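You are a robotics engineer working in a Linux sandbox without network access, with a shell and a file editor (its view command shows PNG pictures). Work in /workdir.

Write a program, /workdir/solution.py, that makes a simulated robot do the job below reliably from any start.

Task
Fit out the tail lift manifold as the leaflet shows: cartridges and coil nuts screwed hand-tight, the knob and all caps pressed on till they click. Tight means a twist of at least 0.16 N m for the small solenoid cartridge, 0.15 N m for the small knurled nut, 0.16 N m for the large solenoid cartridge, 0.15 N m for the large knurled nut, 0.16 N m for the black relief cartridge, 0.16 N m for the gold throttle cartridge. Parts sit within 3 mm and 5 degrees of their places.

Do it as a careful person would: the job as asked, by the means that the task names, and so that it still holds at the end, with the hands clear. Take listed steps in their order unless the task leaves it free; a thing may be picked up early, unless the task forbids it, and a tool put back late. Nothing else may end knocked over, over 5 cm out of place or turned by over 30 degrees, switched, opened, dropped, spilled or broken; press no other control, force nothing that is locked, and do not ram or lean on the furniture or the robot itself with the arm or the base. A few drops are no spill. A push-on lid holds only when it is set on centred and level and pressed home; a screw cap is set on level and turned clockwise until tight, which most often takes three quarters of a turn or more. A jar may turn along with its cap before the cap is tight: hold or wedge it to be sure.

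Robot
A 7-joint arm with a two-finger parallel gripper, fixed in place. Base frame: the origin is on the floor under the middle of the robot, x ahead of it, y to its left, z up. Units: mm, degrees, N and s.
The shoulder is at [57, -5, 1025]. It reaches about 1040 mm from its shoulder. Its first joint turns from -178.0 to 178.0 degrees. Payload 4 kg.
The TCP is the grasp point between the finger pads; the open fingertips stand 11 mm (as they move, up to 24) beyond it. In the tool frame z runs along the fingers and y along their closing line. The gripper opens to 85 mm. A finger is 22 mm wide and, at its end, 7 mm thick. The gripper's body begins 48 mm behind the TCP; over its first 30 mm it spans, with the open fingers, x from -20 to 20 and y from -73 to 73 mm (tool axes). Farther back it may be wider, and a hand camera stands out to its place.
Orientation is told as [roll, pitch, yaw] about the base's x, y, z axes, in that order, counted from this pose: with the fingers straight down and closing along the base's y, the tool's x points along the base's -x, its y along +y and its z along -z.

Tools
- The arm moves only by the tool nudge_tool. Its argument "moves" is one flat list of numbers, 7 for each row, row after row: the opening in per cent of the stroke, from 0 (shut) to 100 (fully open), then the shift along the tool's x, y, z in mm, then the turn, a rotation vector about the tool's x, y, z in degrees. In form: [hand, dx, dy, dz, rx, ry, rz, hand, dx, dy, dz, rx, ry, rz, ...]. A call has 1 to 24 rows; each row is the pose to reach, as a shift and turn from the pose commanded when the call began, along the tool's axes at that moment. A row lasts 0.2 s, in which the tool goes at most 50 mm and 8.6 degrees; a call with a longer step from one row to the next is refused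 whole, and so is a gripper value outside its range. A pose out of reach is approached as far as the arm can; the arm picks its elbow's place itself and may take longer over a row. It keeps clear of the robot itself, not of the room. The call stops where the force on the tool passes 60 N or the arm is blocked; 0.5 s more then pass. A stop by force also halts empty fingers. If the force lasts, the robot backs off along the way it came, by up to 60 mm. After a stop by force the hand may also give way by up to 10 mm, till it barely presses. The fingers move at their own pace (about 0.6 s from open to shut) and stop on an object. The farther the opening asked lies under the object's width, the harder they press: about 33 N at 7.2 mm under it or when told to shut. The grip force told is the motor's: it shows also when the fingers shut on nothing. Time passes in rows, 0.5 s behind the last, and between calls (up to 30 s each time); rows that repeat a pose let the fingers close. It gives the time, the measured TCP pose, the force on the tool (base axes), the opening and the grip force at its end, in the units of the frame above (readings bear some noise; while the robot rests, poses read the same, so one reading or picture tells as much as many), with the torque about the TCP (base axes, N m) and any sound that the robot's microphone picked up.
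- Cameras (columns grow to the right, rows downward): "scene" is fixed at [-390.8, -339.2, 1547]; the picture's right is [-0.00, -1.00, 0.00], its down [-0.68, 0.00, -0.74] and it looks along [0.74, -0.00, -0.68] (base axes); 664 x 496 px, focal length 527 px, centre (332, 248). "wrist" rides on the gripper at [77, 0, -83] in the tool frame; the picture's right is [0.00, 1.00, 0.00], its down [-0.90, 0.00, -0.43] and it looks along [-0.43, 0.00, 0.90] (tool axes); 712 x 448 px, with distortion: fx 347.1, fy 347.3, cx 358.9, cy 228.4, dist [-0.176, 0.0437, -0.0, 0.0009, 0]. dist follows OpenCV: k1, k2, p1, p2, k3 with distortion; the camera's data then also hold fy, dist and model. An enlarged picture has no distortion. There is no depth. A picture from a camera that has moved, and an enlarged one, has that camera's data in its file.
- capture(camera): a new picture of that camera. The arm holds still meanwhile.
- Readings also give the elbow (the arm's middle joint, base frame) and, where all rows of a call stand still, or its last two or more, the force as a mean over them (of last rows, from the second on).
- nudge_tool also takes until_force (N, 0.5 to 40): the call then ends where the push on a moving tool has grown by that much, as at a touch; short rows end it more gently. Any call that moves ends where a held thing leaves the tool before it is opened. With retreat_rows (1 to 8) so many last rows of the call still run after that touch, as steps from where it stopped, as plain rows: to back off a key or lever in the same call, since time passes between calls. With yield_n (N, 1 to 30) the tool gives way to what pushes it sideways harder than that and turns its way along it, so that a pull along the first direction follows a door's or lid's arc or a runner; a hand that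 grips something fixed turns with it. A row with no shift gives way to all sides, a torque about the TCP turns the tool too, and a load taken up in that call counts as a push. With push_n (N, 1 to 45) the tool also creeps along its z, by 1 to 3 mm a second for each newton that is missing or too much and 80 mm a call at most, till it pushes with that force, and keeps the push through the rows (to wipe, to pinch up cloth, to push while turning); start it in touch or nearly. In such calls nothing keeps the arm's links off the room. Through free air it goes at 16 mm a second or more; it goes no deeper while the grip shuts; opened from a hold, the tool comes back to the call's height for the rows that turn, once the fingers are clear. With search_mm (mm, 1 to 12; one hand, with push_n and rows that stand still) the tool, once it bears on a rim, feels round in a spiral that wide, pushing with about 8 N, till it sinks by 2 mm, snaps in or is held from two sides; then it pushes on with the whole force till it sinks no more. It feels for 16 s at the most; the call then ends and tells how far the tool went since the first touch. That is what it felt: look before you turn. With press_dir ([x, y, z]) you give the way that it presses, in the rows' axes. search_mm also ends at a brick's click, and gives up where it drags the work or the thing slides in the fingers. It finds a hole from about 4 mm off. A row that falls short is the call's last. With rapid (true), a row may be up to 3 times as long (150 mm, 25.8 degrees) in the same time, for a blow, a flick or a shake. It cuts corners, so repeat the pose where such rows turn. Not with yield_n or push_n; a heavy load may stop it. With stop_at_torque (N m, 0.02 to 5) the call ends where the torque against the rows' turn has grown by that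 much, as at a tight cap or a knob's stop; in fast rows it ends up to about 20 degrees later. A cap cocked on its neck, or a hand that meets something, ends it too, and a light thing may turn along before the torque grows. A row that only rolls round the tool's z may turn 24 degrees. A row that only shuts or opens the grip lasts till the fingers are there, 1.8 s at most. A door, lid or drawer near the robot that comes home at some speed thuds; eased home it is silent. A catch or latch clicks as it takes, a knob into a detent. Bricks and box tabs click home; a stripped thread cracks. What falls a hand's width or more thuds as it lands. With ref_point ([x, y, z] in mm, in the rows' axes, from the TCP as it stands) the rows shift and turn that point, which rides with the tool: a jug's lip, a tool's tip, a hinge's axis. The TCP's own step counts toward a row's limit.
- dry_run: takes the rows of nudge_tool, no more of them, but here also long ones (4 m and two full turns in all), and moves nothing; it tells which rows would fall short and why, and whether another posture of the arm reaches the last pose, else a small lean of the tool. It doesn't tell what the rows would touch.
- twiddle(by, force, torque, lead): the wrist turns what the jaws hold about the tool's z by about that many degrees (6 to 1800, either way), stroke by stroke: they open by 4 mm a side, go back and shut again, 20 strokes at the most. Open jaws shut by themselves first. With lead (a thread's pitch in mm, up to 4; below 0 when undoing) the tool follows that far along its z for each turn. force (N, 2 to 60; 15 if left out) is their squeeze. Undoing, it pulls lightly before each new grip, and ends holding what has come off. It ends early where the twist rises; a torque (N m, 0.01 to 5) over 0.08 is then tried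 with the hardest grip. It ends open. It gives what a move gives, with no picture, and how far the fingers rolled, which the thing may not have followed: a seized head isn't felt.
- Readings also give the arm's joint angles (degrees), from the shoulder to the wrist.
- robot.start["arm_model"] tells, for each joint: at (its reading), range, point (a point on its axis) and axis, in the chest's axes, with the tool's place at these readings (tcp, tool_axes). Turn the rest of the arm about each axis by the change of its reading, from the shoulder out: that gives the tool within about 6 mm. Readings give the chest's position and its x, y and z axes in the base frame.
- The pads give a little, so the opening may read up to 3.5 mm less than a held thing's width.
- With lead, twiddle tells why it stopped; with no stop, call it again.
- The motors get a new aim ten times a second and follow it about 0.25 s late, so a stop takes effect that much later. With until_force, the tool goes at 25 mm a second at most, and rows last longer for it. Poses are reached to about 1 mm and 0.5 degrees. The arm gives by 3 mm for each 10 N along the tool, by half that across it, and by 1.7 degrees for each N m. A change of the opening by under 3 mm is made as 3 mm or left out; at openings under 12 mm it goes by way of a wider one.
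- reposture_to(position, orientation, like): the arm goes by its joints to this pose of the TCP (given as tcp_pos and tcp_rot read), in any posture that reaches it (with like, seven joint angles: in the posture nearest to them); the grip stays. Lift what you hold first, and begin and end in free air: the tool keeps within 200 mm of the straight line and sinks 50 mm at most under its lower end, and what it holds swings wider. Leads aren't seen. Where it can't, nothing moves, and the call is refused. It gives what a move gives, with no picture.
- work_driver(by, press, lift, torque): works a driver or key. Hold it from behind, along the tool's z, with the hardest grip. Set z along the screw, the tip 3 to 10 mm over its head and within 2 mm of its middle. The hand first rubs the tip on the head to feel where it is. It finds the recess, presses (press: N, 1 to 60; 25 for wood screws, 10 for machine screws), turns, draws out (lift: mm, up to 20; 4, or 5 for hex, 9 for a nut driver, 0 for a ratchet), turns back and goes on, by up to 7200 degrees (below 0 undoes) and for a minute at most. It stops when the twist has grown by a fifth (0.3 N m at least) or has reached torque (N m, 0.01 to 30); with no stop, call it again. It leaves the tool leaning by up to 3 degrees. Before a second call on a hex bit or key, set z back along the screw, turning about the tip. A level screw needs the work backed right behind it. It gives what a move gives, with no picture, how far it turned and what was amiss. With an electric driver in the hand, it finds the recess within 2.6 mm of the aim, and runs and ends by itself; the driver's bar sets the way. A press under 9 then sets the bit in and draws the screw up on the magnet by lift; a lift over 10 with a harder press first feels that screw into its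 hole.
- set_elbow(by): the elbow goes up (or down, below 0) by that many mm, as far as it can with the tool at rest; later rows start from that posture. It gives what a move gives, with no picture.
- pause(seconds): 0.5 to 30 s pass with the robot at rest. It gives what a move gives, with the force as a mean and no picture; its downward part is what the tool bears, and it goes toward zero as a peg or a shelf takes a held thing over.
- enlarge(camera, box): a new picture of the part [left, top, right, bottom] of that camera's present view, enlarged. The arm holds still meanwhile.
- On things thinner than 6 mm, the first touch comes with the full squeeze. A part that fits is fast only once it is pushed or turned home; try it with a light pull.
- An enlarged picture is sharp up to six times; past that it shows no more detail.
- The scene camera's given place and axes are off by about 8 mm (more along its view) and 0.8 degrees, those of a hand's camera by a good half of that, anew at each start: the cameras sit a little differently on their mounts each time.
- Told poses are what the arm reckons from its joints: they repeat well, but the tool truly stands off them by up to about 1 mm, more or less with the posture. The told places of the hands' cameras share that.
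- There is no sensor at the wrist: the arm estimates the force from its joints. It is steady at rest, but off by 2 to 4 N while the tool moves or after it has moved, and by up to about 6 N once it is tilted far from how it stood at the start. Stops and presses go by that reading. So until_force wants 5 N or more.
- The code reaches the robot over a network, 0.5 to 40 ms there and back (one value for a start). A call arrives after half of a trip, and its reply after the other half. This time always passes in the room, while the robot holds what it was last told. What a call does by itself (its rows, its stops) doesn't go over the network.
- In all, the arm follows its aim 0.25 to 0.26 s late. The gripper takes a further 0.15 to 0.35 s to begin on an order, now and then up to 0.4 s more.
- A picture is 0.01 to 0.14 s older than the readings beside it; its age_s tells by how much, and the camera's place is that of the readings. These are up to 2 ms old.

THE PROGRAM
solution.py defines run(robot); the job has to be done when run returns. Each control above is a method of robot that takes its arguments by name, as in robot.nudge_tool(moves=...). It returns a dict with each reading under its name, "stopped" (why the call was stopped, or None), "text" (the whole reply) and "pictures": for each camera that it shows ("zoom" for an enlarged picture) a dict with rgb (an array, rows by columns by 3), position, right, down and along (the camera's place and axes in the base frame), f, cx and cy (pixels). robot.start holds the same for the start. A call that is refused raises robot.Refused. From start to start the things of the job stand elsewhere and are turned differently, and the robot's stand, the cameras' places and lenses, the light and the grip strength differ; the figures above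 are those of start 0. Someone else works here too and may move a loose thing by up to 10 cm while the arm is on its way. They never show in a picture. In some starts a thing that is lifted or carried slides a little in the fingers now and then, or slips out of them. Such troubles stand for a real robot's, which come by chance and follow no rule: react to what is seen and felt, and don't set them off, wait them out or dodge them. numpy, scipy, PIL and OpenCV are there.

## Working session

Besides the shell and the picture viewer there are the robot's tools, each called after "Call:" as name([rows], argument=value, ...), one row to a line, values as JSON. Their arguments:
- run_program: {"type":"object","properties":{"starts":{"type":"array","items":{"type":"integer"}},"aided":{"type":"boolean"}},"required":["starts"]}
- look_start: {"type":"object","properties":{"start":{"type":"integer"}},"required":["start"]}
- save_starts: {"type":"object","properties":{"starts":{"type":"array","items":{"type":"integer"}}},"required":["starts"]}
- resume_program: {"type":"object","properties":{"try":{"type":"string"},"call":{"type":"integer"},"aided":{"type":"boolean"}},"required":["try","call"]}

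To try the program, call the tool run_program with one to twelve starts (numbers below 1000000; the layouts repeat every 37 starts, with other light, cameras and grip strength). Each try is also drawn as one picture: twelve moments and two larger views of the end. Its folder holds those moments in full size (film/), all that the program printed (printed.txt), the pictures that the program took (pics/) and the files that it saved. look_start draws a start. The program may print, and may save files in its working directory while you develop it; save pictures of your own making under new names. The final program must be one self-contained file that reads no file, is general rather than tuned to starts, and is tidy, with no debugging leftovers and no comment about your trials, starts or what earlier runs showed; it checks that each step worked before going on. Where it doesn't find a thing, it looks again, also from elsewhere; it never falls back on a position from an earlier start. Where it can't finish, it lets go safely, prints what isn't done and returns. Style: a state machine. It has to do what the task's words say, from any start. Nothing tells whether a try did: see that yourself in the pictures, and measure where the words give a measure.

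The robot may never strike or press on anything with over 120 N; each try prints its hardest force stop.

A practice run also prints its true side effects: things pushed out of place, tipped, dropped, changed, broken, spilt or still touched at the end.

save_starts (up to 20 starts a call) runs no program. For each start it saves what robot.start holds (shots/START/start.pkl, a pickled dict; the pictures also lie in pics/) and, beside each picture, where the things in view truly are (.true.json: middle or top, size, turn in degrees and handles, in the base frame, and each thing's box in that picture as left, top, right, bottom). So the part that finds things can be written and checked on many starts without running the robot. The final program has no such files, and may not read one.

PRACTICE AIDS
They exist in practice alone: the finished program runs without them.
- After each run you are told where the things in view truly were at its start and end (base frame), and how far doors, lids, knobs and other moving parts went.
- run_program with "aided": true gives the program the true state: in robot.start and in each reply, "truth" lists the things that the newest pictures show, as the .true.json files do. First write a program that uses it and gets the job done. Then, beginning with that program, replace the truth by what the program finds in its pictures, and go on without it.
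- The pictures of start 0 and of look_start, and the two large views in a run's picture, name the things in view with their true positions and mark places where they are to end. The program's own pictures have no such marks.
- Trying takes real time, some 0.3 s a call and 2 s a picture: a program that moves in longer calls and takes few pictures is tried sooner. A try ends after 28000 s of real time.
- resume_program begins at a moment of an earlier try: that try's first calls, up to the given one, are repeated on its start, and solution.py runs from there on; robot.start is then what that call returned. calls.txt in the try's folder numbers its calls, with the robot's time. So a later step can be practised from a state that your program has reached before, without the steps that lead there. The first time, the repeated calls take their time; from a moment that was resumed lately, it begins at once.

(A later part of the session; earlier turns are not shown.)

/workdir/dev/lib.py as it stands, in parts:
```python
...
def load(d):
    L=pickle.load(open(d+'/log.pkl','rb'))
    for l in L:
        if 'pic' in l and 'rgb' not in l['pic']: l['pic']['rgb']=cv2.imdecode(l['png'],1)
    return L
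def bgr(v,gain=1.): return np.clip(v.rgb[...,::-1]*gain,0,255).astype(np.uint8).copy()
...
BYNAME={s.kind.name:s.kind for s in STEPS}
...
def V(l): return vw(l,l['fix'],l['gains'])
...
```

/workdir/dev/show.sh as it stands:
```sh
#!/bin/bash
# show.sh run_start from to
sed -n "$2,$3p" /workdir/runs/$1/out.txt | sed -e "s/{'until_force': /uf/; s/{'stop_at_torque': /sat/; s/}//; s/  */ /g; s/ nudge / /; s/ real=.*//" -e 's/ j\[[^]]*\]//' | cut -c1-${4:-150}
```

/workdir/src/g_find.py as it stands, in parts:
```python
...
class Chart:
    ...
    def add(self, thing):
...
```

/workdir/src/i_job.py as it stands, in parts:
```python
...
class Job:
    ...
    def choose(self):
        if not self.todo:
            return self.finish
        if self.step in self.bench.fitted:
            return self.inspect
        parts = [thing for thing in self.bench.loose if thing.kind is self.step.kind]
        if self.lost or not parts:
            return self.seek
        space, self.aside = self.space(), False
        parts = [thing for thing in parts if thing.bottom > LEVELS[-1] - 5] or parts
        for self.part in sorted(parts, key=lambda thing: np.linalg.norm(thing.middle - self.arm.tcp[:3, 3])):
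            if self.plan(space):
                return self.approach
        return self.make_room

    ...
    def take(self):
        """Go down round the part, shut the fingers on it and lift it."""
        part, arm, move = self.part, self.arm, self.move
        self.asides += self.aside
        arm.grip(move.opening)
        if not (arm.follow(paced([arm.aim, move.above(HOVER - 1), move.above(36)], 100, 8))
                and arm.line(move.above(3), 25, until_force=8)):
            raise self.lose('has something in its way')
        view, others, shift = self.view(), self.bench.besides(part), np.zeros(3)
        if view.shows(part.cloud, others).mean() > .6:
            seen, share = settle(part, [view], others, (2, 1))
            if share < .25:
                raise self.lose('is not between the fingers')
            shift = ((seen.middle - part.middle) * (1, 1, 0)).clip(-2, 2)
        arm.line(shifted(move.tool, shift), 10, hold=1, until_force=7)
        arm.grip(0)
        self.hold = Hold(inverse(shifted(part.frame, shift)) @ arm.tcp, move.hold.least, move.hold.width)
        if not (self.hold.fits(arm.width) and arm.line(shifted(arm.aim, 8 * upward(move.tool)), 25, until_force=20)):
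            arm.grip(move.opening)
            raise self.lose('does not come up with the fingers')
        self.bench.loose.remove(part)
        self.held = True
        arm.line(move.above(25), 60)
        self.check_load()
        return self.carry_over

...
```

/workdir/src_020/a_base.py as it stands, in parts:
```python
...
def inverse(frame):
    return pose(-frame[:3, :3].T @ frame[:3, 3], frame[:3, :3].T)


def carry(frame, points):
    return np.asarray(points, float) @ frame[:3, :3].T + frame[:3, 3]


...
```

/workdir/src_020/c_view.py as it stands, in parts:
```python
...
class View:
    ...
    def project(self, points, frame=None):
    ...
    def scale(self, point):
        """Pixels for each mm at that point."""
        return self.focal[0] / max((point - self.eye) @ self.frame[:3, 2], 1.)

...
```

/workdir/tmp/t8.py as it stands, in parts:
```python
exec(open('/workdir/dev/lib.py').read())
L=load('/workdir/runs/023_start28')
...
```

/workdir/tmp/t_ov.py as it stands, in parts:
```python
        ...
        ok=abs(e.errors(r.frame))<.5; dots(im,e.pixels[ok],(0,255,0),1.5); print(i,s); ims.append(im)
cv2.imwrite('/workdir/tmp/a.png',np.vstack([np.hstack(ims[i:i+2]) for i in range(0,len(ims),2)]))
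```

```bash
cd /workdir; export OMP_NUM_THREADS=1 OPENBLAS_NUM_THREADS=1; cat > tmp/ud.py <<'E'
exec(open('/workdir/dev/lib.py').read())
out={}
for d in sorted(glob.glob('/workdir/runs/023_start*')):
    if not os.path.exists(d+'/log.pkl'): continue
    L=load(d)
    for i,l in enumerate(L):
        if l['zoom'] and l['part'] and l['tag'] in('approach','inspect','carry_over'):
            n=l['part'][0]; fam=BYNAME[n].family
            ts=[t for t in l['truth'] or [] if t['name']==n and 'tilt' in t]
            if fam in('nut','spacer','coil') and ts:
                k=(fam,'down' if ts[0]['tilt']>170 else 'up' if ts[0]['tilt']<10 else 'side',l['tag'])
                out.setdefault(k,[]).append((d[-7:],i,bgr(V(l),1.3 if fam!='spacer' else .9)))
for k in sorted(out): print(k,[(a,b) for a,b,_ in out[k]][:6],len(out[k]))
rows=[]
for fam in('nut','spacer','coil'):
    row=[]
    for w,tag in(('up','approach'),('down','approach'),('up','carry_over'),('down','carry_over')):
        e=out.get((fam,w,tag),[(0,0,np.zeros((448,712,3),np.uint8))])[0]; im=cv2.resize(e[2],(440,277),interpolation=cv2.INTER_AREA); cv2.putText(im,f'{fam} {w}',(5,20),0,.6,(255,0,255),2); row.append(im)
    rows.append(np.hstack(row))
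cv2.imwrite('/workdir/tmp/a.png',np.vstack(rows))
E
python tmp/ud.py
```

```text
('coil', 'down', 'approach') [('start13', 282), ('start23', 179), ('start26', 170), ('start29', 220)] 4
('coil', 'down', 'carry_over') [('start13', 280), ('start13', 285), ('start23', 177), ('start23', 182), ('start26', 168), ('start26', 173)] 10
('coil', 'down', 'inspect') [('start13', 287), ('start23', 184), ('start26', 175), ('start28', 204), ('start29', 225)] 5
('coil', 'side', 'approach') [('start13', 277), ('start23', 170), ('start23', 172), ('start23', 174), ('start24', 225), ('start26', 165)] 10
('coil', 'up', 'approach') [('start13', 272), ('start13', 289), ('start13', 294), ('start24', 215), ('start24', 232), ('start26', 160)] 13
('coil', 'up', 'carry_over') [('start13', 297), ('start24', 228), ('start24', 235), ('start26', 180), ('start27', 133), ('start27', 135)] 7
('coil', 'up', 'inspect') [('start13', 299), ('start24', 230), ('start24', 237), ('start26', 182), ('start27', 137), ('start27', 149)] 6
('nut', 'down', 'approach') [('start23', 191)] 1
('nut', 'down', 'carry_over') [('start23', 194)] 1
('nut', 'down', 'inspect') [('start23', 197), ('start23', 199), ('start23', 202), ('start23', 204), ('start23', 207), ('start23', 209)] 9
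('nut', 'up', 'approach') [('start13', 301), ('start13', 310), ('start23', 186), ('start23', 218), ('start24', 239), ('start24', 256)] 13
('nut', 'up', 'carry_over') [('start13', 304), ('start23', 221), ('start24', 259), ('start24', 268), ('start26', 192), ('start26', 201)] 8
('nut', 'up', 'inspect') [('start13', 308), ('start23', 225), ('start24', 263), ('start24', 272), ('start26', 196), ('start26', 205)] 8
('spacer', 'down', 'approach') [('start23', 151)] 1
('spacer', 'down', 'carry_over') [('start23', 154)] 1
('spacer', 'up', 'approach') [('start13', 258), ('start13', 265), ('start23', 120), ('start23', 127), ('start24', 196), ('start24', 201)] 15
('spacer', 'up', 'carry_over') [('start13', 261), ('start13', 268), ('start23', 123), ('start24', 204), ('start24', 211), ('start26', 132)] 12
('spacer', 'up', 'inspect') [('start13', 263), ('start13', 270), ('start23', 125), ('start24', 206), ('start24', 213), ('start26', 134)] 12
```

View /workdir/tmp/a.png

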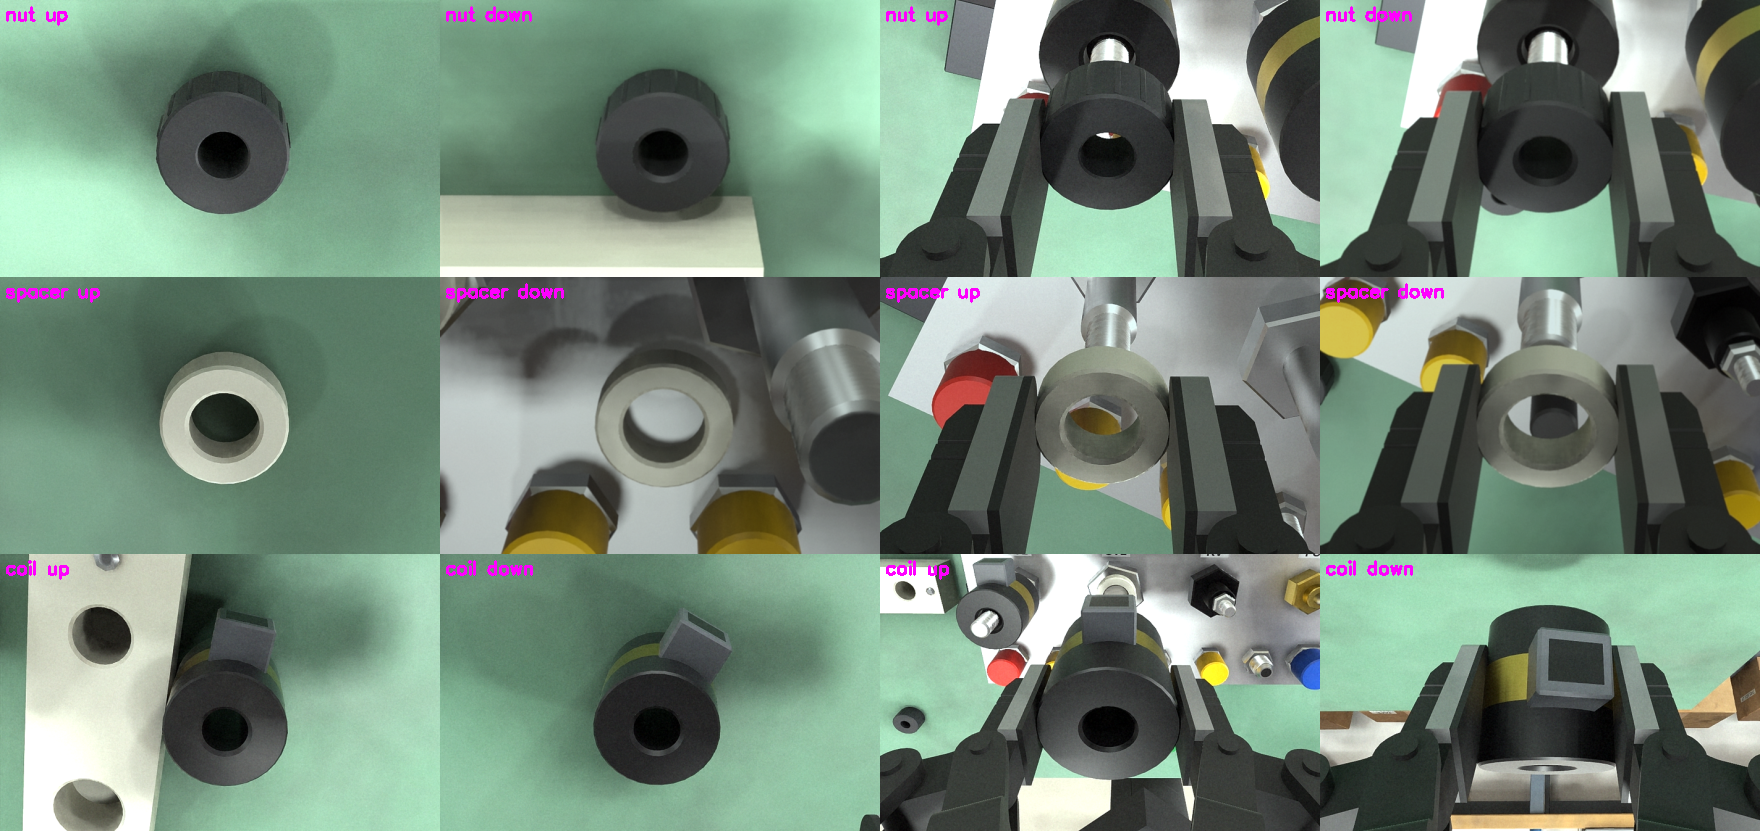

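```bash
cd /workdir; export OMP_NUM_THREADS=1 OPENBLAS_NUM_THREADS=1; cat > tmp/ud2.py <<'E'
exec(open('/workdir/dev/lib.py').read())
items=[a.split(':') for a in sys.argv[1:]]; ims=[]; C={}
for run,i in items:
    if run not in C: C[run]=load('/workdir/runs/'+run)
    l=C[run][int(i)]; v=V(l); k=BYNAME[l['part'][0]]; f=l['tcp']@inverse(l['hold']) if l['held'] else l['part'][1]
    c=v.project(carry(f,(0,0,k.length*.8))); r=int(v.scale(f[:3,3])*k.girth*(1.35 if k.family!='coil' else 1.1))
    im=cv2.getRectSubPix(v.rgb,(2*r,2*r),tuple(map(float,c))); im=(255*(im/255)**.55 if k.family!='spacer' else im*.9).clip(0,255).astype(np.uint8)[...,::-1]
    im=cv2.resize(im,(400,400),interpolation=cv2.INTER_CUBIC); t=[t for t in l['truth'] if t['name']==k.name]
    cv2.putText(im,f"{k.name[:5]} {t[0]['tilt'] if t else '?'}",(5,20),0,.6,(255,0,255),2); ims.append(im)
while len(ims)%4: ims.append(ims[0]*0)
cv2.imwrite('/workdir/tmp/a.png',np.vstack([np.hstack(ims[i:i+4]) for i in range(0,len(ims),4)]))
E
python tmp/ud2.py 023_start23:186 023_start23:191 023_start23:221 023_start23:194 023_start13:272 023_start13:282 023_start23:179 023_start26:170
```

```text
(no output)
```

View /workdir/tmp/a.png

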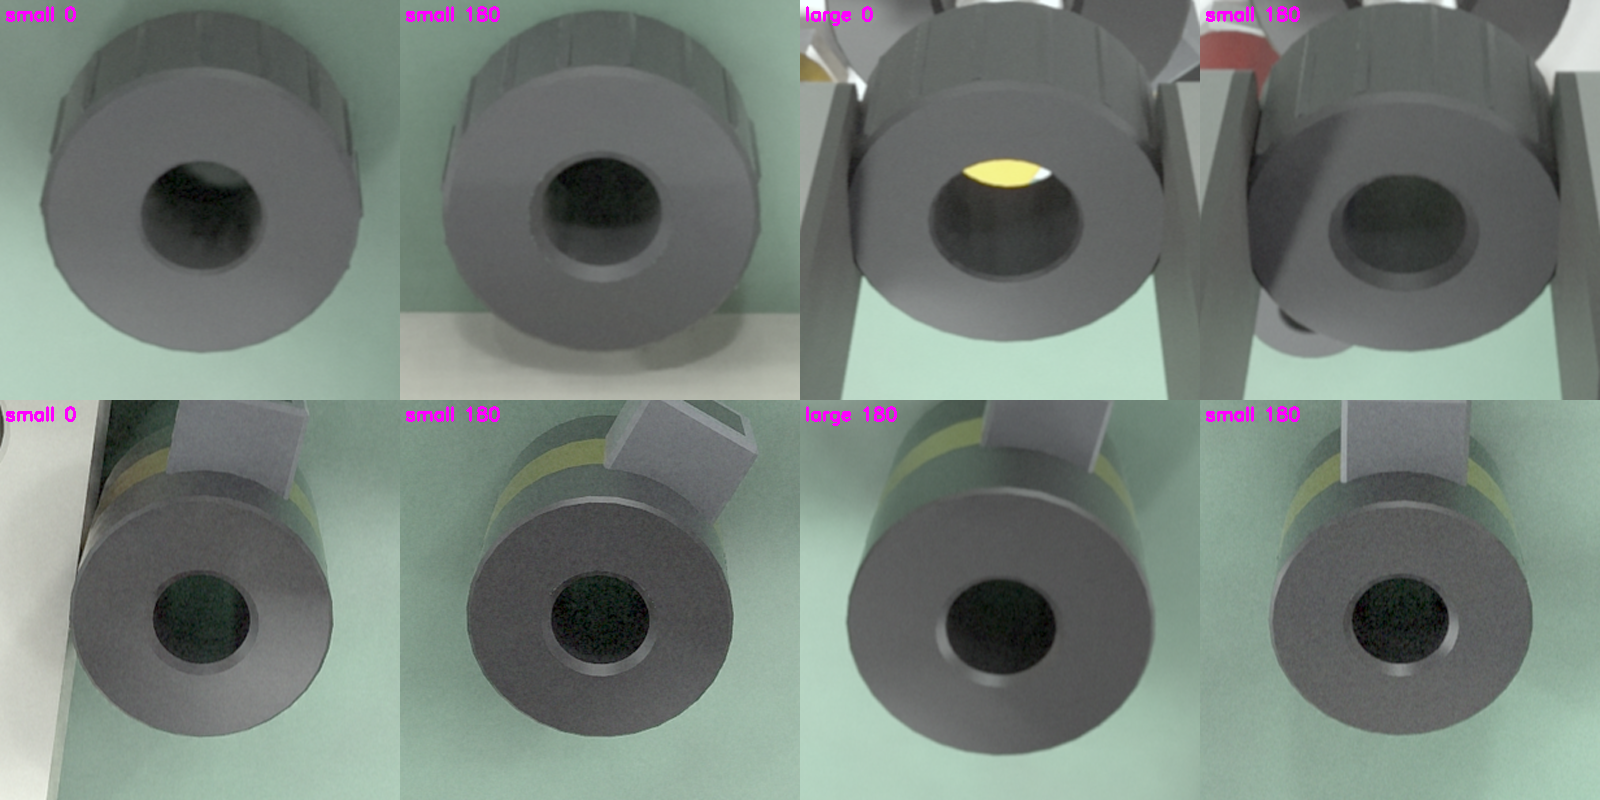

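```bash
cd /workdir; for d in runs/021_start1* runs/023_start2[3467]; do grep -A2 -E '^SET_ON .* nut' $d/out.txt | grep until_force | sed -e 's/.* p\[/p[/; s/ j\[[^]]*\]//'; done | sort | head -30; dev/show.sh 023_start28 1040 1085 150 | grep -v -E '^ (c[0-9]|fit)'; grep -n -E '^[a-z].*: ' runs/023_start28/out.txt | cut -c1-140
```

```text
p[-103.93   26.9    99.79] w25.9 F[-1.7 -0.8  0.5] T0.03  
p[-104.05   26.3    99.5 ] w26.1 F[ 0.1 -1.2  2.6] T0.18  
p[-104.44   28.07  100.2 ] w28.0 F[ 0.4 -1.2  0.2] T0.14  
p[-104.66   25.96  100.  ] w26.0 F[1.2 0.1 1.1] T0.01  
p[-104.85   23.85  100.5 ] w26.0 F[ 1.6 -0.9  0.8] T-0.05  
p[-104.94   25.87  100.  ] w28.1 F[ 0.9  2.4 -1.1] T-0.12  
p[-105.11   25.24  100.6 ] w26.9 F[0.1 0.  1.9] T-0.02  
p[-105.31   26.2   100.5 ] w27.5 F[-0.3  0.   0.8] T0.34  
p[-105.42   25.96   99.4 ] w26.0 F[0.7 1.6 1.9] T0.06  
p[-105.49   26.18  100.  ] w28.0 F[-0.1  0.   1.8] T0.01  
p[-105.99   25.82   98.2 ] w28.2 F[ 1.  -2.2  3.8] T-0.08  
p[-106.06   24.36   98.8 ] w27.3 F[ 0.6 -0.1  0.6] T0.13  
p[-33.86  26.6  109.59] w28.9 F[-1.5 -1.2 -0.1] T0.07  
p[-34.05  26.04 109.5 ] w30.7 F[ 1.2 -0.4 -0.2] T0.09  
p[-34.52  26.35 109.6 ] w30.8 F[2.7 0.7 1.7] T0.03  
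p[-34.54  28.65 110.1 ] w30.4 F[ 1.2 -0.3  1.7] T0.27  
p[-35.04  23.35 110.  ] w30.7 F[ 0.4 -0.3  2.2] T0.21  
p[-35.24  25.45 109.1 ] w30.8 F[0.2 0.5 0.3] T-0.22  
p[-35.38  25.7  109.7 ] w30.8 F[-1.8  0.3  1.3] T0.24  
p[-35.49  24.65 108.9 ] w28.8 F[ 4.6 -1.9  2.5] T-0.05  
p[-35.56  24.52 108.8 ] w30.1 F[ 1.9 -1.2 -0.6] T0.32  
p[-35.56  26.02 109.5 ] w28.8 F[ 0.7 -1.  -1.5] T0.08  
p[-35.57  30.1  109.3 ] w29.2 F[ 2.2 -0.1  1.3] T-0.19  
 pic 166
TAKE small coil spacer at SV1 t=1523
 pic 167
CARRY_OVER small coil spacer at SV1 t=1533
 lane (21, 191) 0.3s
 pic 168
 pic 169
SET_ON small coil spacer at SV1 t=1538
INSPECT small coil spacer at SV1 t=1550
 pic 170
 pic 171
 gauge [ 0.11 0.54 -0.01 1.92 0. ] proof True
CHOOSE large coil spacer at SV2 t=1551
MAKE_ROOM large coil spacer at SV2 t=1551
SHOVE large coil spacer at SV2 t=1551
large coil spacer at SV2: the large coil spacer lies where the hand cannot get at it
RECOVER large coil spacer at SV2 t=1551
CHOOSE large coil spacer at SV2 t=1554
SEEK large coil spacer at SV2 t=1554
 pic 172
74:forced: drop at share 0.42
75:red port cap at P: the red port cap has slipped out of the fingers
361:red port cap at P: the part lies where the hand cannot take it
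427:forced: drop at share 0.72
428:yellow port cap at B1: the yellow port cap has slipped out of the fingers
592:forced: drop at share 0.45
593:yellow port cap at B2: the yellow port cap has slipped out of the fingers
719:forced: drop at share 0.72
720:gold throttle cartridge at FC: the gold throttle cartridge has slipped out of the fingers
1076:large coil spacer at SV2: the large coil spacer lies where the hand cannot get at it
1091:large coil spacer at SV2: the large coil spacer lies where the hand cannot get at it
1106:large coil spacer at SV2: the large coil spacer lies where the hand cannot get at it
1121:large coil spacer at SV2: the large coil spacer lies where the hand cannot get at it
1136:large coil spacer at SV2: the large coil spacer lies where the hand cannot get at it
1151:large coil spacer at SV2: the large coil spacer lies where the hand cannot get at it
1187:forced: drop at share 0.63
1188:small valve coil at SV1: the small valve coil has slipped out of the fingers
1224:small valve coil at SV1: the small valve coil does not come up with the fingers
1394:forced: drop at share 0.62
1395:orange tamper cap at RV: the orange tamper cap has slipped out of the fingers
```

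```bash
cd /workdir; export OMP_NUM_THREADS=1 OPENBLAS_NUM_THREADS=1; grep -n -E '^[a-z].*: |plan .*yellow|^SEEK' runs/023_start13/out.txt | cut -c1-140 | head -50; cat > tmp/hist2.py <<'E'
exec(open('/workdir/dev/lib.py').read())
L=load('/workdir/runs/'+sys.argv[1]); a,b=int(sys.argv[2]),int(sys.argv[3]); seen=set()
for i,l in list(enumerate(L))[a:b]:
    for t in l['truth'] or []:
        if any(w in t['name'] for w in sys.argv[4:]) and 'centre' in t and l['M'] is not None:
            v=(t['name'],tuple(t['centre']),t['tilt'])
            if v not in seen: print(i,l['tag'],l['step'],t['name'],carry(inverse(l['M']),t['centre']).round(),t['yaw'],t['tilt']); seen.add(v)
E
python tmp/hist2.py 023_start13 0 140 yellow
```

```text
91:  plan yellow port cap at [ 51.35  81.44 -59.45] tilt 0 tooltilt 0 phi 0 tip [ 3.54 -3.54  3.37] w 21 open 37 cost 12.1 aside False
130:  plan yellow port cap at [188.2  -93.19 -59.65] tilt 0 tooltilt 0 phi 0 tip [0.   0.   3.37] w 21 open 37 cost 6.5 aside False
153:forced: drop at share 0.99
154:yellow port cap at B1: the yellow port cap has slipped out of the fingers
158:SEEK yellow port cap at B1 t=192 real=394 cpu=96
233:yellow port cap at B1: the yellow port cap is not to be found
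237:  plan yellow port cap at [ 198.31 -184.48  -59.58] tilt 0 tooltilt 0 phi 0 tip [0.   0.   3.37] w 21 open 37 cost 6.6 aside False
299:forced: drop at share 0.73
300:black port cap at M: the black port cap has slipped out of the fingers
304:SEEK black port cap at M t=368 real=590 cpu=131
315:black port cap at M: the black port cap lies where the hand cannot get at it
319:SEEK black port cap at M t=388 real=628 cpu=143
330:black port cap at M: the black port cap lies where the hand cannot get at it
334:SEEK black port cap at M t=411 real=668 cpu=159
345:black port cap at M: the black port cap lies where the hand cannot get at it
349:SEEK black port cap at M t=435 real=720 cpu=175
360:black port cap at M: the black port cap lies where the hand cannot get at it
364:SEEK black port cap at M t=454 real=754 cpu=186
375:black port cap at M: the black port cap lies where the hand cannot get at it
379:SEEK yellow port cap at A2 t=474 real=785 cpu=199
388:  plan yellow port cap at [ 234.06 -144.68  -59.61] tilt 0 tooltilt 0 phi 0 tip [0.   0.   3.37] w 21 open 37 cost 6.1 aside False
411:forced: drop at share 0.56
412:yellow port cap at A2: the yellow port cap has slipped out of the fingers
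416:SEEK yellow port cap at A2 t=513 real=845 cpu=213
491:yellow port cap at A2: the yellow port cap is not to be found
495:  plan yellow port cap at [  31.24 -124.32  -58.5 ] tilt 0 tooltilt 0 phi 0 tip [0.   0.   3.37] w 21 open 37 cost 7.2 aside False
505:  plan yellow port cap at [  31.6  -124.57  -58.21] tilt 180 tooltilt 30 phi 150 tip [-2.58 -0.    9.53] w 21 open 32 cost 57.0 aside Tr
538:  plan yellow port cap at [ 280.  -140.   -57.6] tilt 90 tooltilt 45 phi 45 tip [-1.06 -0.    3.74] w 21 open 37 cost 39.4 aside False
554:  plan yellow port cap at [ 280.92 -140.48  -57.14] tilt 90 tooltilt 45 phi 45 tip [-1.06 -0.    3.74] w 21 open 37 cost 39.4 aside Fals
593:SEEK yellow port cap at B2 t=738 real=1063 cpu=266
662:yellow port cap at B2: the yellow port cap is not to be found
666:SEEK yellow port cap at B2 t=846 real=1172 cpu=290
735:yellow port cap at B2: the yellow port cap is not to be found
739:SEEK yellow port cap at B2 t=954 real=1289 cpu=315
808:yellow port cap at B2: the yellow port cap is not to be found
878:forced: drop at share 0.27
879:gold throttle cartridge at FC: the gold throttle cartridge has slipped out of the fingers
883:SEEK gold throttle cartridge at FC t=1134 real=1470 cpu=362
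973:gold throttle cartridge at FC: the part does not go on
1475:small valve coil at SV1: the small valve coil has slipped out of the fingers
1479:SEEK small valve coil at SV1 t=2074 real=2180 cpu=467
1582:forced: drop at share 0.25
1583:large valve coil at SV2: the large valve coil has slipped out of the fingers
1587:SEEK large valve coil at SV2 t=2186 real=2287 cpu=494
1737:forced: drop at share 0.82
1738:large knurled nut at SV2: the large knurled nut has slipped out of the fingers
1742:SEEK large knurled nut at SV2 t=2496 real=2541 cpu=510
1753:large knurled nut at SV2: the large knurled nut lies where the hand cannot get at it
1757:SEEK large knurled nut at SV2 t=2535 real=2600 cpu=551
1768:large knurled nut at SV2: the large knurled nut lies where the hand cannot get at it
1 survey 0 yellow port cap [192. -93. -60.] 134.0 0
1 survey 0 yellow port cap [ 202. -185.  -60.] -52.0 0
32 seek 2 yellow port cap [-142. -542. -754.] -139.0 0
59 carry_over 2 yellow port cap [-40. -35.  45.] 23.0 0
61 inspect 2 yellow port cap [-40. -34.  17.] 23.0 0
```

```bash
cd /workdir; export OMP_NUM_THREADS=1 OPENBLAS_NUM_THREADS=1; python tmp/hist2.py 023_start28 0 240 'large coil sp'; python tmp/hist2.py 023_start13 60 340 'black port' 'large kn' orange; python tmp/hist2.py 023_start29 200 340 'large valve coil' 'small kn'; T=1 python dev/pics.py tmp/a.png 023_start28:172,173 023_start13:75,76 023_start13:318,319
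```

```text
1 survey 0 large coil spacer [  46. -217.  -64.] -159.0 0
60 carry_over 2 large knurled nut [-231.   73.  -61.] -69.0 0
60 carry_over 2 orange tamper cap [262.  -3. -56.] -33.0 90
60 carry_over 2 black port cap [ 103. -181.  -60.] 53.0 0
66 seek 3 black port cap [ 29. -71. -54.] 5.0 110
199 seek 7 black port cap [ 29. -77. -60.] -27.0 180
312 seek 16 large knurled nut [  4. 109. -61.] -136.0 180
329 seek 17 large knurled nut [  4. 110. -61.] -137.0 180
329 seek 17 orange tamper cap [ 67.  85. -56.] 41.0 90
336 carry_over 17 orange tamper cap [301.  -0. -25.] 15.0 90
338 approach 17 orange tamper cap [296.   1. -56.] 14.0 89
200 inspect 11 large valve coil [-332. -116.  -43.] -47.0 0
200 inspect 11 small knurled nut [-159. -108.  -61.] -69.0 0
229 seek 14 large valve coil [-62.  -3.  33.] -44.0 71
300 seek 15 large valve coil [-62.  -3.  33.] -44.0 72
300 seek 15 small knurled nut [  31. -478. -655.] -113.0 90
172 large coil spacer belief [ 734.46 -566.91  744.5 ] [([266.0, -287.0, 744.0], -159.0, 0)]
173 large coil spacer belief [ 734.46 -566.91  744.5 ] [([266.0, -287.0, 744.0], -159.0, 0)]
75 black port cap belief [ 344.09 -344.2   748.61] [([346.0, -345.0, 754.0], 5.0, 110)]
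76 black port cap belief [ 343.52 -344.41  748.6 ] [([346.0, -345.0, 754.0], 5.0, 110)]
318 large knurled nut belief [ 491.05 -455.09  747.39] [([491.0, -455.0, 747.0], -136.0, 180)]
319 large knurled nut belief [ 491.05 -455.09  747.39] [([491.0, -455.0, 747.0], -136.0, 180)]
```

View /workdir/tmp/a.png

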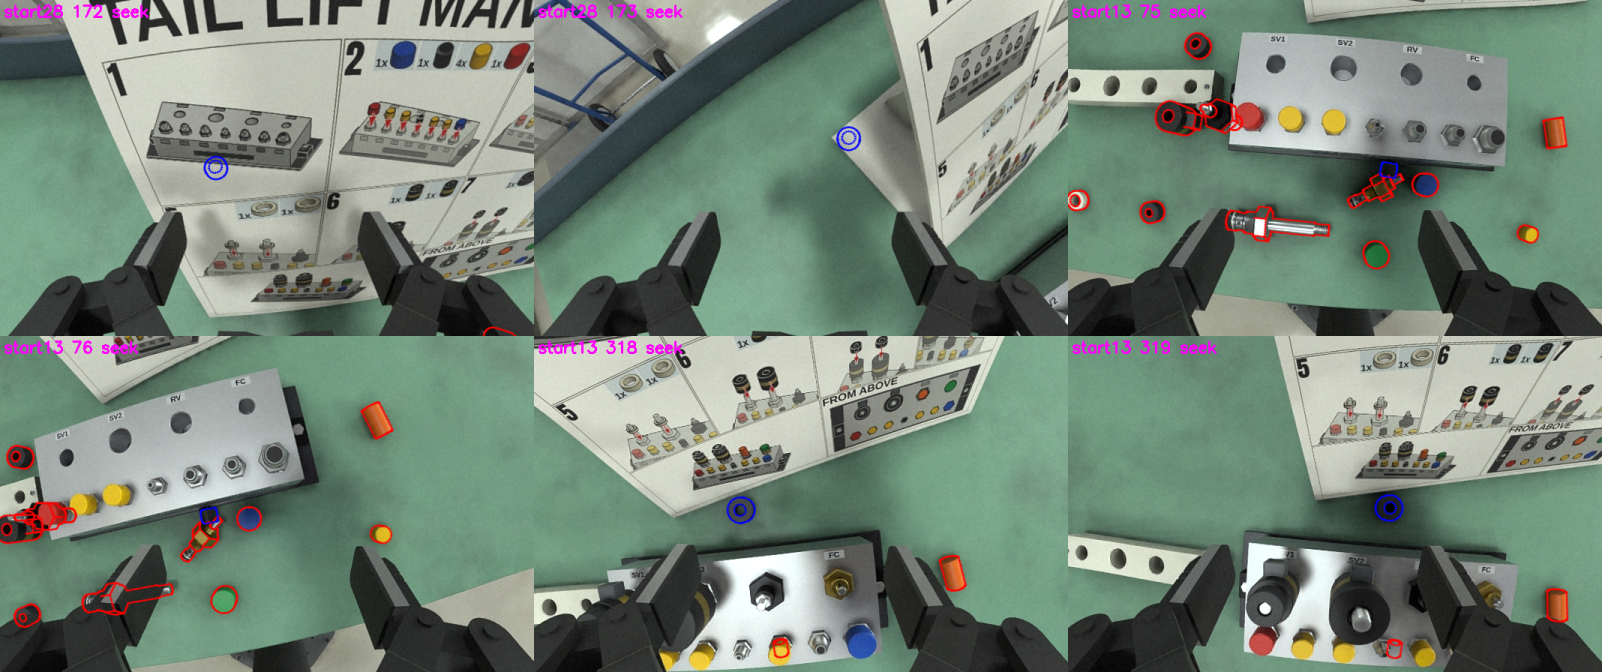

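```bash
cd /workdir; export OMP_NUM_THREADS=1 OPENBLAS_NUM_THREADS=1; grep -h ' fix ' runs/02[0-3]_start*/out.txt | sed 's/.*found/found/' | sort | uniq -c; dev/show.sh 023_start13 1830 1955 140 | grep -v -E 'pic|lane|pause| n1 p' | head -90; dev/show.sh 023_start13 920 975 140 | grep -v -E 'pic|lane|pause| n1 p'
```

```text
      1 found 17 []
      1 found 18 []
      1 found 19 [('black relief cartridge', 0.27)]
      1 found 19 [('black relief cartridge', 0.48)]
      1 found 19 [('black relief cartridge', 0.5)]
      1 found 19 [('large coil spacer', 0.25)]
      1 found 19 [('large solenoid cartridge', 0.46), ('small solenoid cartridge', 0.58), ('black relief cartridge', 0.6)]
      1 found 19 [('large solenoid cartridge', 0.47), ('small solenoid cartridge', 0.5)]
      1 found 19 [('large solenoid cartridge', 0.5), ('black relief cartridge', 0.58), ('small solenoid cartridge', 0.58)]
      1 found 19 [('large solenoid cartridge', 0.5), ('small solenoid cartridge', 0.54)]
      1 found 19 [('large solenoid cartridge', 0.53), ('small solenoid cartridge', 0.59)]
      1 found 19 [('large solenoid cartridge', 0.53), ('small solenoid cartridge', 0.6)]
      1 found 19 [('large solenoid cartridge', 0.57), ('small solenoid cartridge', 0.59)]
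      1 found 19 [('large solenoid cartridge', 0.58), ('small solenoid cartridge', 0.57)]
      1 found 19 [('small solenoid cartridge', 0.49)]
      1 found 19 [('small solenoid cartridge', 0.53)]
      1 found 19 [('small solenoid cartridge', 0.58)]
     15 found 19 []
 hollow 0.8333333333333334
CHOOSE orange tamper cap at RV t=2704
 plan orange tamper cap at [262.77 -4.84 -55.51] tilt 90 tooltilt 30 phi 60 tip [ 3.03 0. 13.32] w 24 open 40 cost 40.9 aside False
APPROACH orange tamper cap at RV t=2704
 c1262 2711s n23 p[260.93 0.38 27.9 ] w70.0 F[ 0.3 1.9 -0.1] T0.5 
 fit settle/approach [ 0.08 -0.04 0.17 0. -0. 0.05] share 1.00
TAKE orange tamper cap at RV t=2712
 c1267 2715s n4 p[261.57 2.29 -0.8 ] w40.0 F[-0.8 -0.3 0.3] T0.28 
 c1268 2717s n7 uf8 p[261.14 2.72 -33.9 ] w40.0 F[-1. 0.5 0.2] T0.23 
 fit settle/take [-0.05 0.23 -0.69 0. -0. -0.15] share 1.00
 c1270 2718s n3 uf7 p[261.35 2.22 -36.8 ] w40.0 F[-1.2 -0.3 0.4] T0.33 
 c1272 2721s n2 uf20 p[261.5 2.64 -28.6 ] w23.9 F[-1.2 0.6 -1.9] T0.21 
 c1273 2722s n2 p[261.57 2.86 -11.5 ] w23.9 F[-1.8 0.4 -0.9] T0.1 
CARRY_OVER orange tamper cap at RV t=2722
 c1274 2726s n15 p[67.16 93.24 41.6 ] w23.9 F[-1.1 1.7 -1.8] T-0.07 
 c1275 2727s n5 p[53.25 28.68 91.1 ] w33.1 F[-1.3 1.9 -0.6] T-0.17 
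forced: drop at share 0.82
orange tamper cap at RV: the orange tamper cap has slipped out of the fingers
RECOVER orange tamper cap at RV t=2729
 c1278 2731s n4 p[ 53.32 28.75 120.4 ] w0.0 F[-0.2 2.2 -4.5] T-0.17 
CHOOSE orange tamper cap at RV t=2731
SEEK orange tamper cap at RV t=2731
 c1280 2737s n20 p[ 98.01 -5.04 153.1 ] w85.1 F[-2.3 1.4 -1.2] T0.36 
 c1283 2740s n6 p[-33.08 -4.79 154.1 ] w85.1 F[-2.1 -0.9 -3.3] T0.32 
CHOOSE orange tamper cap at RV t=2741
MAKE_ROOM orange tamper cap at RV t=2741
 plan orange tamper cap at [ 66.53 85.06 -56.54] tilt 90 tooltilt 0 phi 90 tip [ 3.5 -0. 26.13] w 24 open 40 cost 6.2 aside True
APPROACH orange tamper cap at RV t=2741
EXAMINE orange tamper cap at RV t=2741
 c1286 2745s n9 p[ 90.63 107.82 34.7 ] w85.1 F[-0.8 0.5 -0.4] T0.26 
 hollow 0.5555555555555556
CHOOSE orange tamper cap at RV t=2746
MAKE_ROOM orange tamper cap at RV t=2746
 plan orange tamper cap at [ 66.64 84.87 -55.94] tilt 90 tooltilt 0 phi 90 tip [ 3.5 -0. 9.53] w 24 open 40 cost 6.6 aside True
APPROACH orange tamper cap at RV t=2746
 c1290 2753s n7 p[67.58 94.8 30.6 ] w70.4 F[-1.2 -0.3 -0.1] T0.14 
 fit settle/approach [ 0.1 0.06 0.2 -0. 0. 0.04] share 1.00
TAKE orange tamper cap at RV t=2754
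 c1295 2757s n4 p[67.79 94.16 1.4 ] w40.3 F[-1.6 -0.5 0.3] T0.36 
 c1296 2759s n7 uf8 p[ 67.16 93.95 -32.1 ] w40.3 F[-2.9 0.6 0.8] T0.27 
 fit settle/take [ 0.03 -0.26 -0.1 -0. -0. 0.04] share 0.79
 c1298 2760s n3 uf7 p[ 67.3 94.09 -34.7 ] w40.3 F[-3.2 0.9 0.9] T0.32 
 c1300 2763s n2 uf20 p[ 67.3 94.09 -27. ] w23.2 F[-2.3 1.1 -2.3] T0.01 
 c1301 2764s n2 p[67.37 94.59 -9.2 ] w23.2 F[-1.4 0.2 -3.6] T0.16 
CARRY_OVER orange tamper cap at RV t=2764
 c1302 2769s n22 p[304.98 7.82 -3.6 ] w23.2 F[-0.3 0.3 -1.5] T0.37 
 fit measure_hold/carry_over [ 0.05 1.43 -0.86 -0. 1.21 -0.1 ] share 0.73
 fit measure_hold/carry_over [ 0.13 0.06 -0.15 0.01 0.08 0.09] share 0.73
 fit measure_hold/carry_over [ 0.7 1.63 -2.92 0.03 4.99 0.17] share 0.75
 fit measure_hold/carry_over [ 0.08 0.13 -0.05 0.06 -0.06 0.3 ] share 0.74
 fit measure_hold/carry_over [ 0.75 1.62 -3. 0.03 5.08 0.14] share 0.75
 fit measure_hold/carry_over [ 0.05 0.14 0. 0.06 -0.12 0.33] share 0.74
 fit measure_hold/carry_over [ 0.74 1.63 -2.99 0.05 -4.92 0.16] share 0.75
 fit measure_hold/carry_over [ 0.04 0.13 0. 0.06 -0.14 0.32] share 0.74
PUT_ASIDE orange tamper cap at RV t=2770
 c1306 2772s n8 uf7 p[304.27 10.08 -32.8 ] w23.2 F[-2.2 1. -0.5] T0.31 
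 c1307 2774s n15 uf6 p[303.99 10.08 -34.6 ] w23.2 F[-2.6 0.5 -0.3] T0.24 STOP 6: touch 
 c1309 2776s n6 p[304.41 10.22 31.8 ] w33.7 F[-0.7 0.3 -2.8] T0.1 
CHOOSE orange tamper cap at RV t=2776
 plan orange tamper cap at [300. 0. -56.1] tilt 90 tooltilt 30 phi 60 tip [ 3.03 0. 24.38] w 24 open 40 cost 31.5 aside False
APPROACH orange tamper cap at RV t=2776
 c1310 2780s n9 p[290.7 -14.67 27.5 ] w70.4 F[-1.7 -1.1 -0.5] T0.46 
 fit settle/approach [ 0.08 0.07 0.22 0. -0. -0. ] share 1.00
TAKE orange tamper cap at RV t=2781
 c1315 2784s n4 p[287.95 -14.6 -1.7 ] w39.6 F[-1.5 0.7 -0.1] T0.43 
 c1316 2786s n7 uf8 p[288.09 -15.87 -34.6 ] w39.6 F[-0.3 0.3 -0.8] T0.45 
 fit settle/take [ 0.04 -0.95 0.02 0. -0. -0.17] share 0.99
 c1318 2788s n3 uf7 p[287.1 -14.18 -37.8 ] w39.6 F[ 0.2 0.6 -0.9] T0.31 
 c1320 2790s n2 uf20 p[287.31 -14.25 -29.1 ] w22.3 F[ 0.2 0.3 -1.8] T-0.09 
 c1321 2791s n2 p[288.23 -15.17 -12.5 ] w22.3 F[-1.8 1.2 -1.1] T0.12 
CARRY_OVER orange tamper cap at RV t=2791
 c1322 2796s n23 p[51.76 21.54 97.5 ] w22.3 F[-0.4 1.8 -1.2] T0.07 
 fit measure_hold/carry_over [ 0.28 0.22 -0.46 -0. -0.59 -0.03] share 0.99
 fit measure_hold/carry_over [ 0.01 0. -0.03 -0. -0.06 -0.02] share 0.97
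 fit sighted/carry_over [ 0.51 0.07 0.31 0. -0.03 -0.06] share 0.94
SET_ON orange tamper cap at RV t=2797
 c1326 2798s n3 p[51.55 21.75 87.6 ] w22.3 F[-0.6 2.7 -0.7] T-0.08 
 c1327 2800s n20 uf7 p[51.62 21.82 85.4 ] w22.3 F[-1.5 2.5 0.8] T-0.14 STOP 5: touch 
 c1328 2817s n3 {'push_n': 10, 'search_mm': 3 p[55.16 22.67 85. ] w22.0 F[0.9 0.7 7.8] T-0.25 
 c1329 2834s n3 {'push_n': 10, 'search_mm': 3 p[59.04 23.17 85. ] w22.0 F[2.4 0.8 7.3] T-0.27 
 c1330 2835s n2 p[59.4 20.83 93.4 ] w22.0 F[-2.2 2.4 -2.4] T-0.4 
orange tamper cap at RV: the part does not go on
RECOVER orange tamper cap at RV t=2835
UNLOAD orange tamper cap at RV t=2835
CARRY_OVER orange tamper cap at RV t=2835
 c701 1192s n3 uf7 p[ 86.59 -133.87 -34. ] w47.2 F[-1.3 1.4 1. ] T-0.02 
 c703 1195s n2 uf20 p[ 87.44 -135.57 -26.4 ] w28.1 F[-1.3 1.3 -1.8] T-0.08 
 c704 1196s n2 p[ 88.72 -140.38 -10.2 ] w28.1 F[ 0. 1.2 -2.8] T-0.11 
CARRY_OVER gold throttle cartridge at FC t=1196
 c705 1202s n20 p[87.75 30.39 68.7 ] w28.1 F[-3.2 -0.4 0.5] T0.33 
 fit measure_hold/carry_over [ 0.5 0.09 -0.3 -0. 1.65 0. ] share 0.38
 fit measure_hold/carry_over [ 0.01 -0. 0.01 0. -0. 0.53] share 0.35
 fit measure_hold/carry_over [ 0.1 0.08 -0.16 0.07 0.41 0.11] share 0.45
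 fit measure_hold/carry_over [ 1.86 0.56 -2.37 0.07 3.19 0.11] share 0.42
 fit measure_hold/carry_over [-0.02 -0.02 0. 0. -0. -0.09] share 0.47
 fit measure_hold/carry_over [ 0.19 0.08 -0.1 0.03 0.01 0.09] share 0.51
 fit measure_hold/carry_over [ 2.21 0.42 -3.88 0.01 4.61 0.08] share 0.48
 fit measure_hold/carry_over [-0. -0.03 0.01 0. -0. -1.64] share 0.47
 fit measure_hold/carry_over [ 0.18 0.07 -0.24 0.02 -0.1 0.02] share 0.50
 fit measure_hold/carry_over [ 0.91 -0.16 -1.28 -0.07 2.93 -0.04] share 0.49
 fit measure_hold/carry_over [ 0.01 0. 0. 0. -0. -3.15] share 0.52
 fit measure_hold/carry_over [ 0.11 -0.02 -0.09 -0.08 0.1 -0.1 ] share 0.55
 fit measure_hold/carry_over [ 3.01 0.54 -0.34 -0.01 -2.3 0.17] share 0.52
 fit measure_hold/carry_over [ 0.02 -0.04 0. 0. -0. -3.64] share 0.60
 fit measure_hold/carry_over [ 0.07 0.02 0.1 -0.11 0.12 0.07] share 0.64
 fit measure_hold/carry_over [ 0.49 0.42 -0.47 -0.06 -2.32 0.07] share 0.50
 fit measure_hold/carry_over [ 0.03 -0.03 0.01 -0. 0. -4.49] share 0.62
 fit measure_hold/carry_over [ 0.32 0.02 -0.3 -0.02 0.08 0.08] share 0.67
CARRY_OVER gold throttle cartridge at FC t=1203
 c709 1205s n6 p[91.71 32.51 71. ] w28.1 F[-0.9 -1.8 -0.3] T0.11 
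 fit measure_hold/carry_over [ 0.4 -0.18 -0.35 -0.02 0.13 0.02] share 0.65
 fit measure_hold/carry_over [-0.02 0.03 0.01 -0. -0. -1.16] share 0.63
 fit measure_hold/carry_over [ 0.21 0.01 -0.27 0.02 0.06 0.03] share 0.73
 fit measure_hold/carry_over [ 0.87 -0.34 -0.86 -0.1 0.01 0.01] share 0.60
 fit measure_hold/carry_over [-0.01 0.02 0.01 -0. 0. -1.84] share 0.66
 fit measure_hold/carry_over [ 0.13 -0.05 -0.15 0.01 0.02 0.02] share 0.65
 fit measure_hold/carry_over [ 1.36 -0.43 -1.51 -0.09 -0.05 0.01] share 0.59
 fit measure_hold/carry_over [ 0.03 0.03 -0. -0. -0. -2.13] share 0.65
 fit measure_hold/carry_over [-0.09 -0.06 0.15 -0.03 0.01 -0.06] share 0.64
 fit measure_hold/carry_over [ 1.15 -0.3 0.43 -0.02 5.12 0. ] share 0.58
 fit measure_hold/carry_over [ 0.02 0.02 0.01 -0. -0. -1.38] share 0.61
 fit measure_hold/carry_over [ 0.17 -0.06 -0.15 -0.05 -0. -0.01] share 0.62
 fit sighted/carry_over [ 0.04 0.04 -0.03 -0. -0. 0. ] share 0.94
SET_ON gold throttle cartridge at FC t=1206
 c713 1208s n3 p[91.57 32.65 60.8 ] w28.1 F[-0.2 -0.9 -1.1] T0.15 
 c714 1209s n19 uf7 p[91.85 32.51 58.4 ] w28.1 F[0.6 0.1 0. ] T0.34 STOP 5: touch 
 c715 1226s n3 {'push_n': 10, 'search_mm': 3 p[91.71 32.09 56.8 ] w26.8 F[-2.8 -3.1 5.4] T0.09 
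 c716 1243s n3 {'push_n': 10, 'search_mm': 3 p[92.13 33.08 51.7 ] w26.8 F[-2.8 1.4 5.6] T0.19 
 c717 1244s n3 p[91.64 32.86 66.9 ] w26.8 F[-2.4 -0.6 -2. ] T0.13 
gold throttle cartridge at FC: the part does not go on
RECOVER gold throttle cartridge at FC t=1244
UNLOAD gold throttle cartridge at FC t=1244
```

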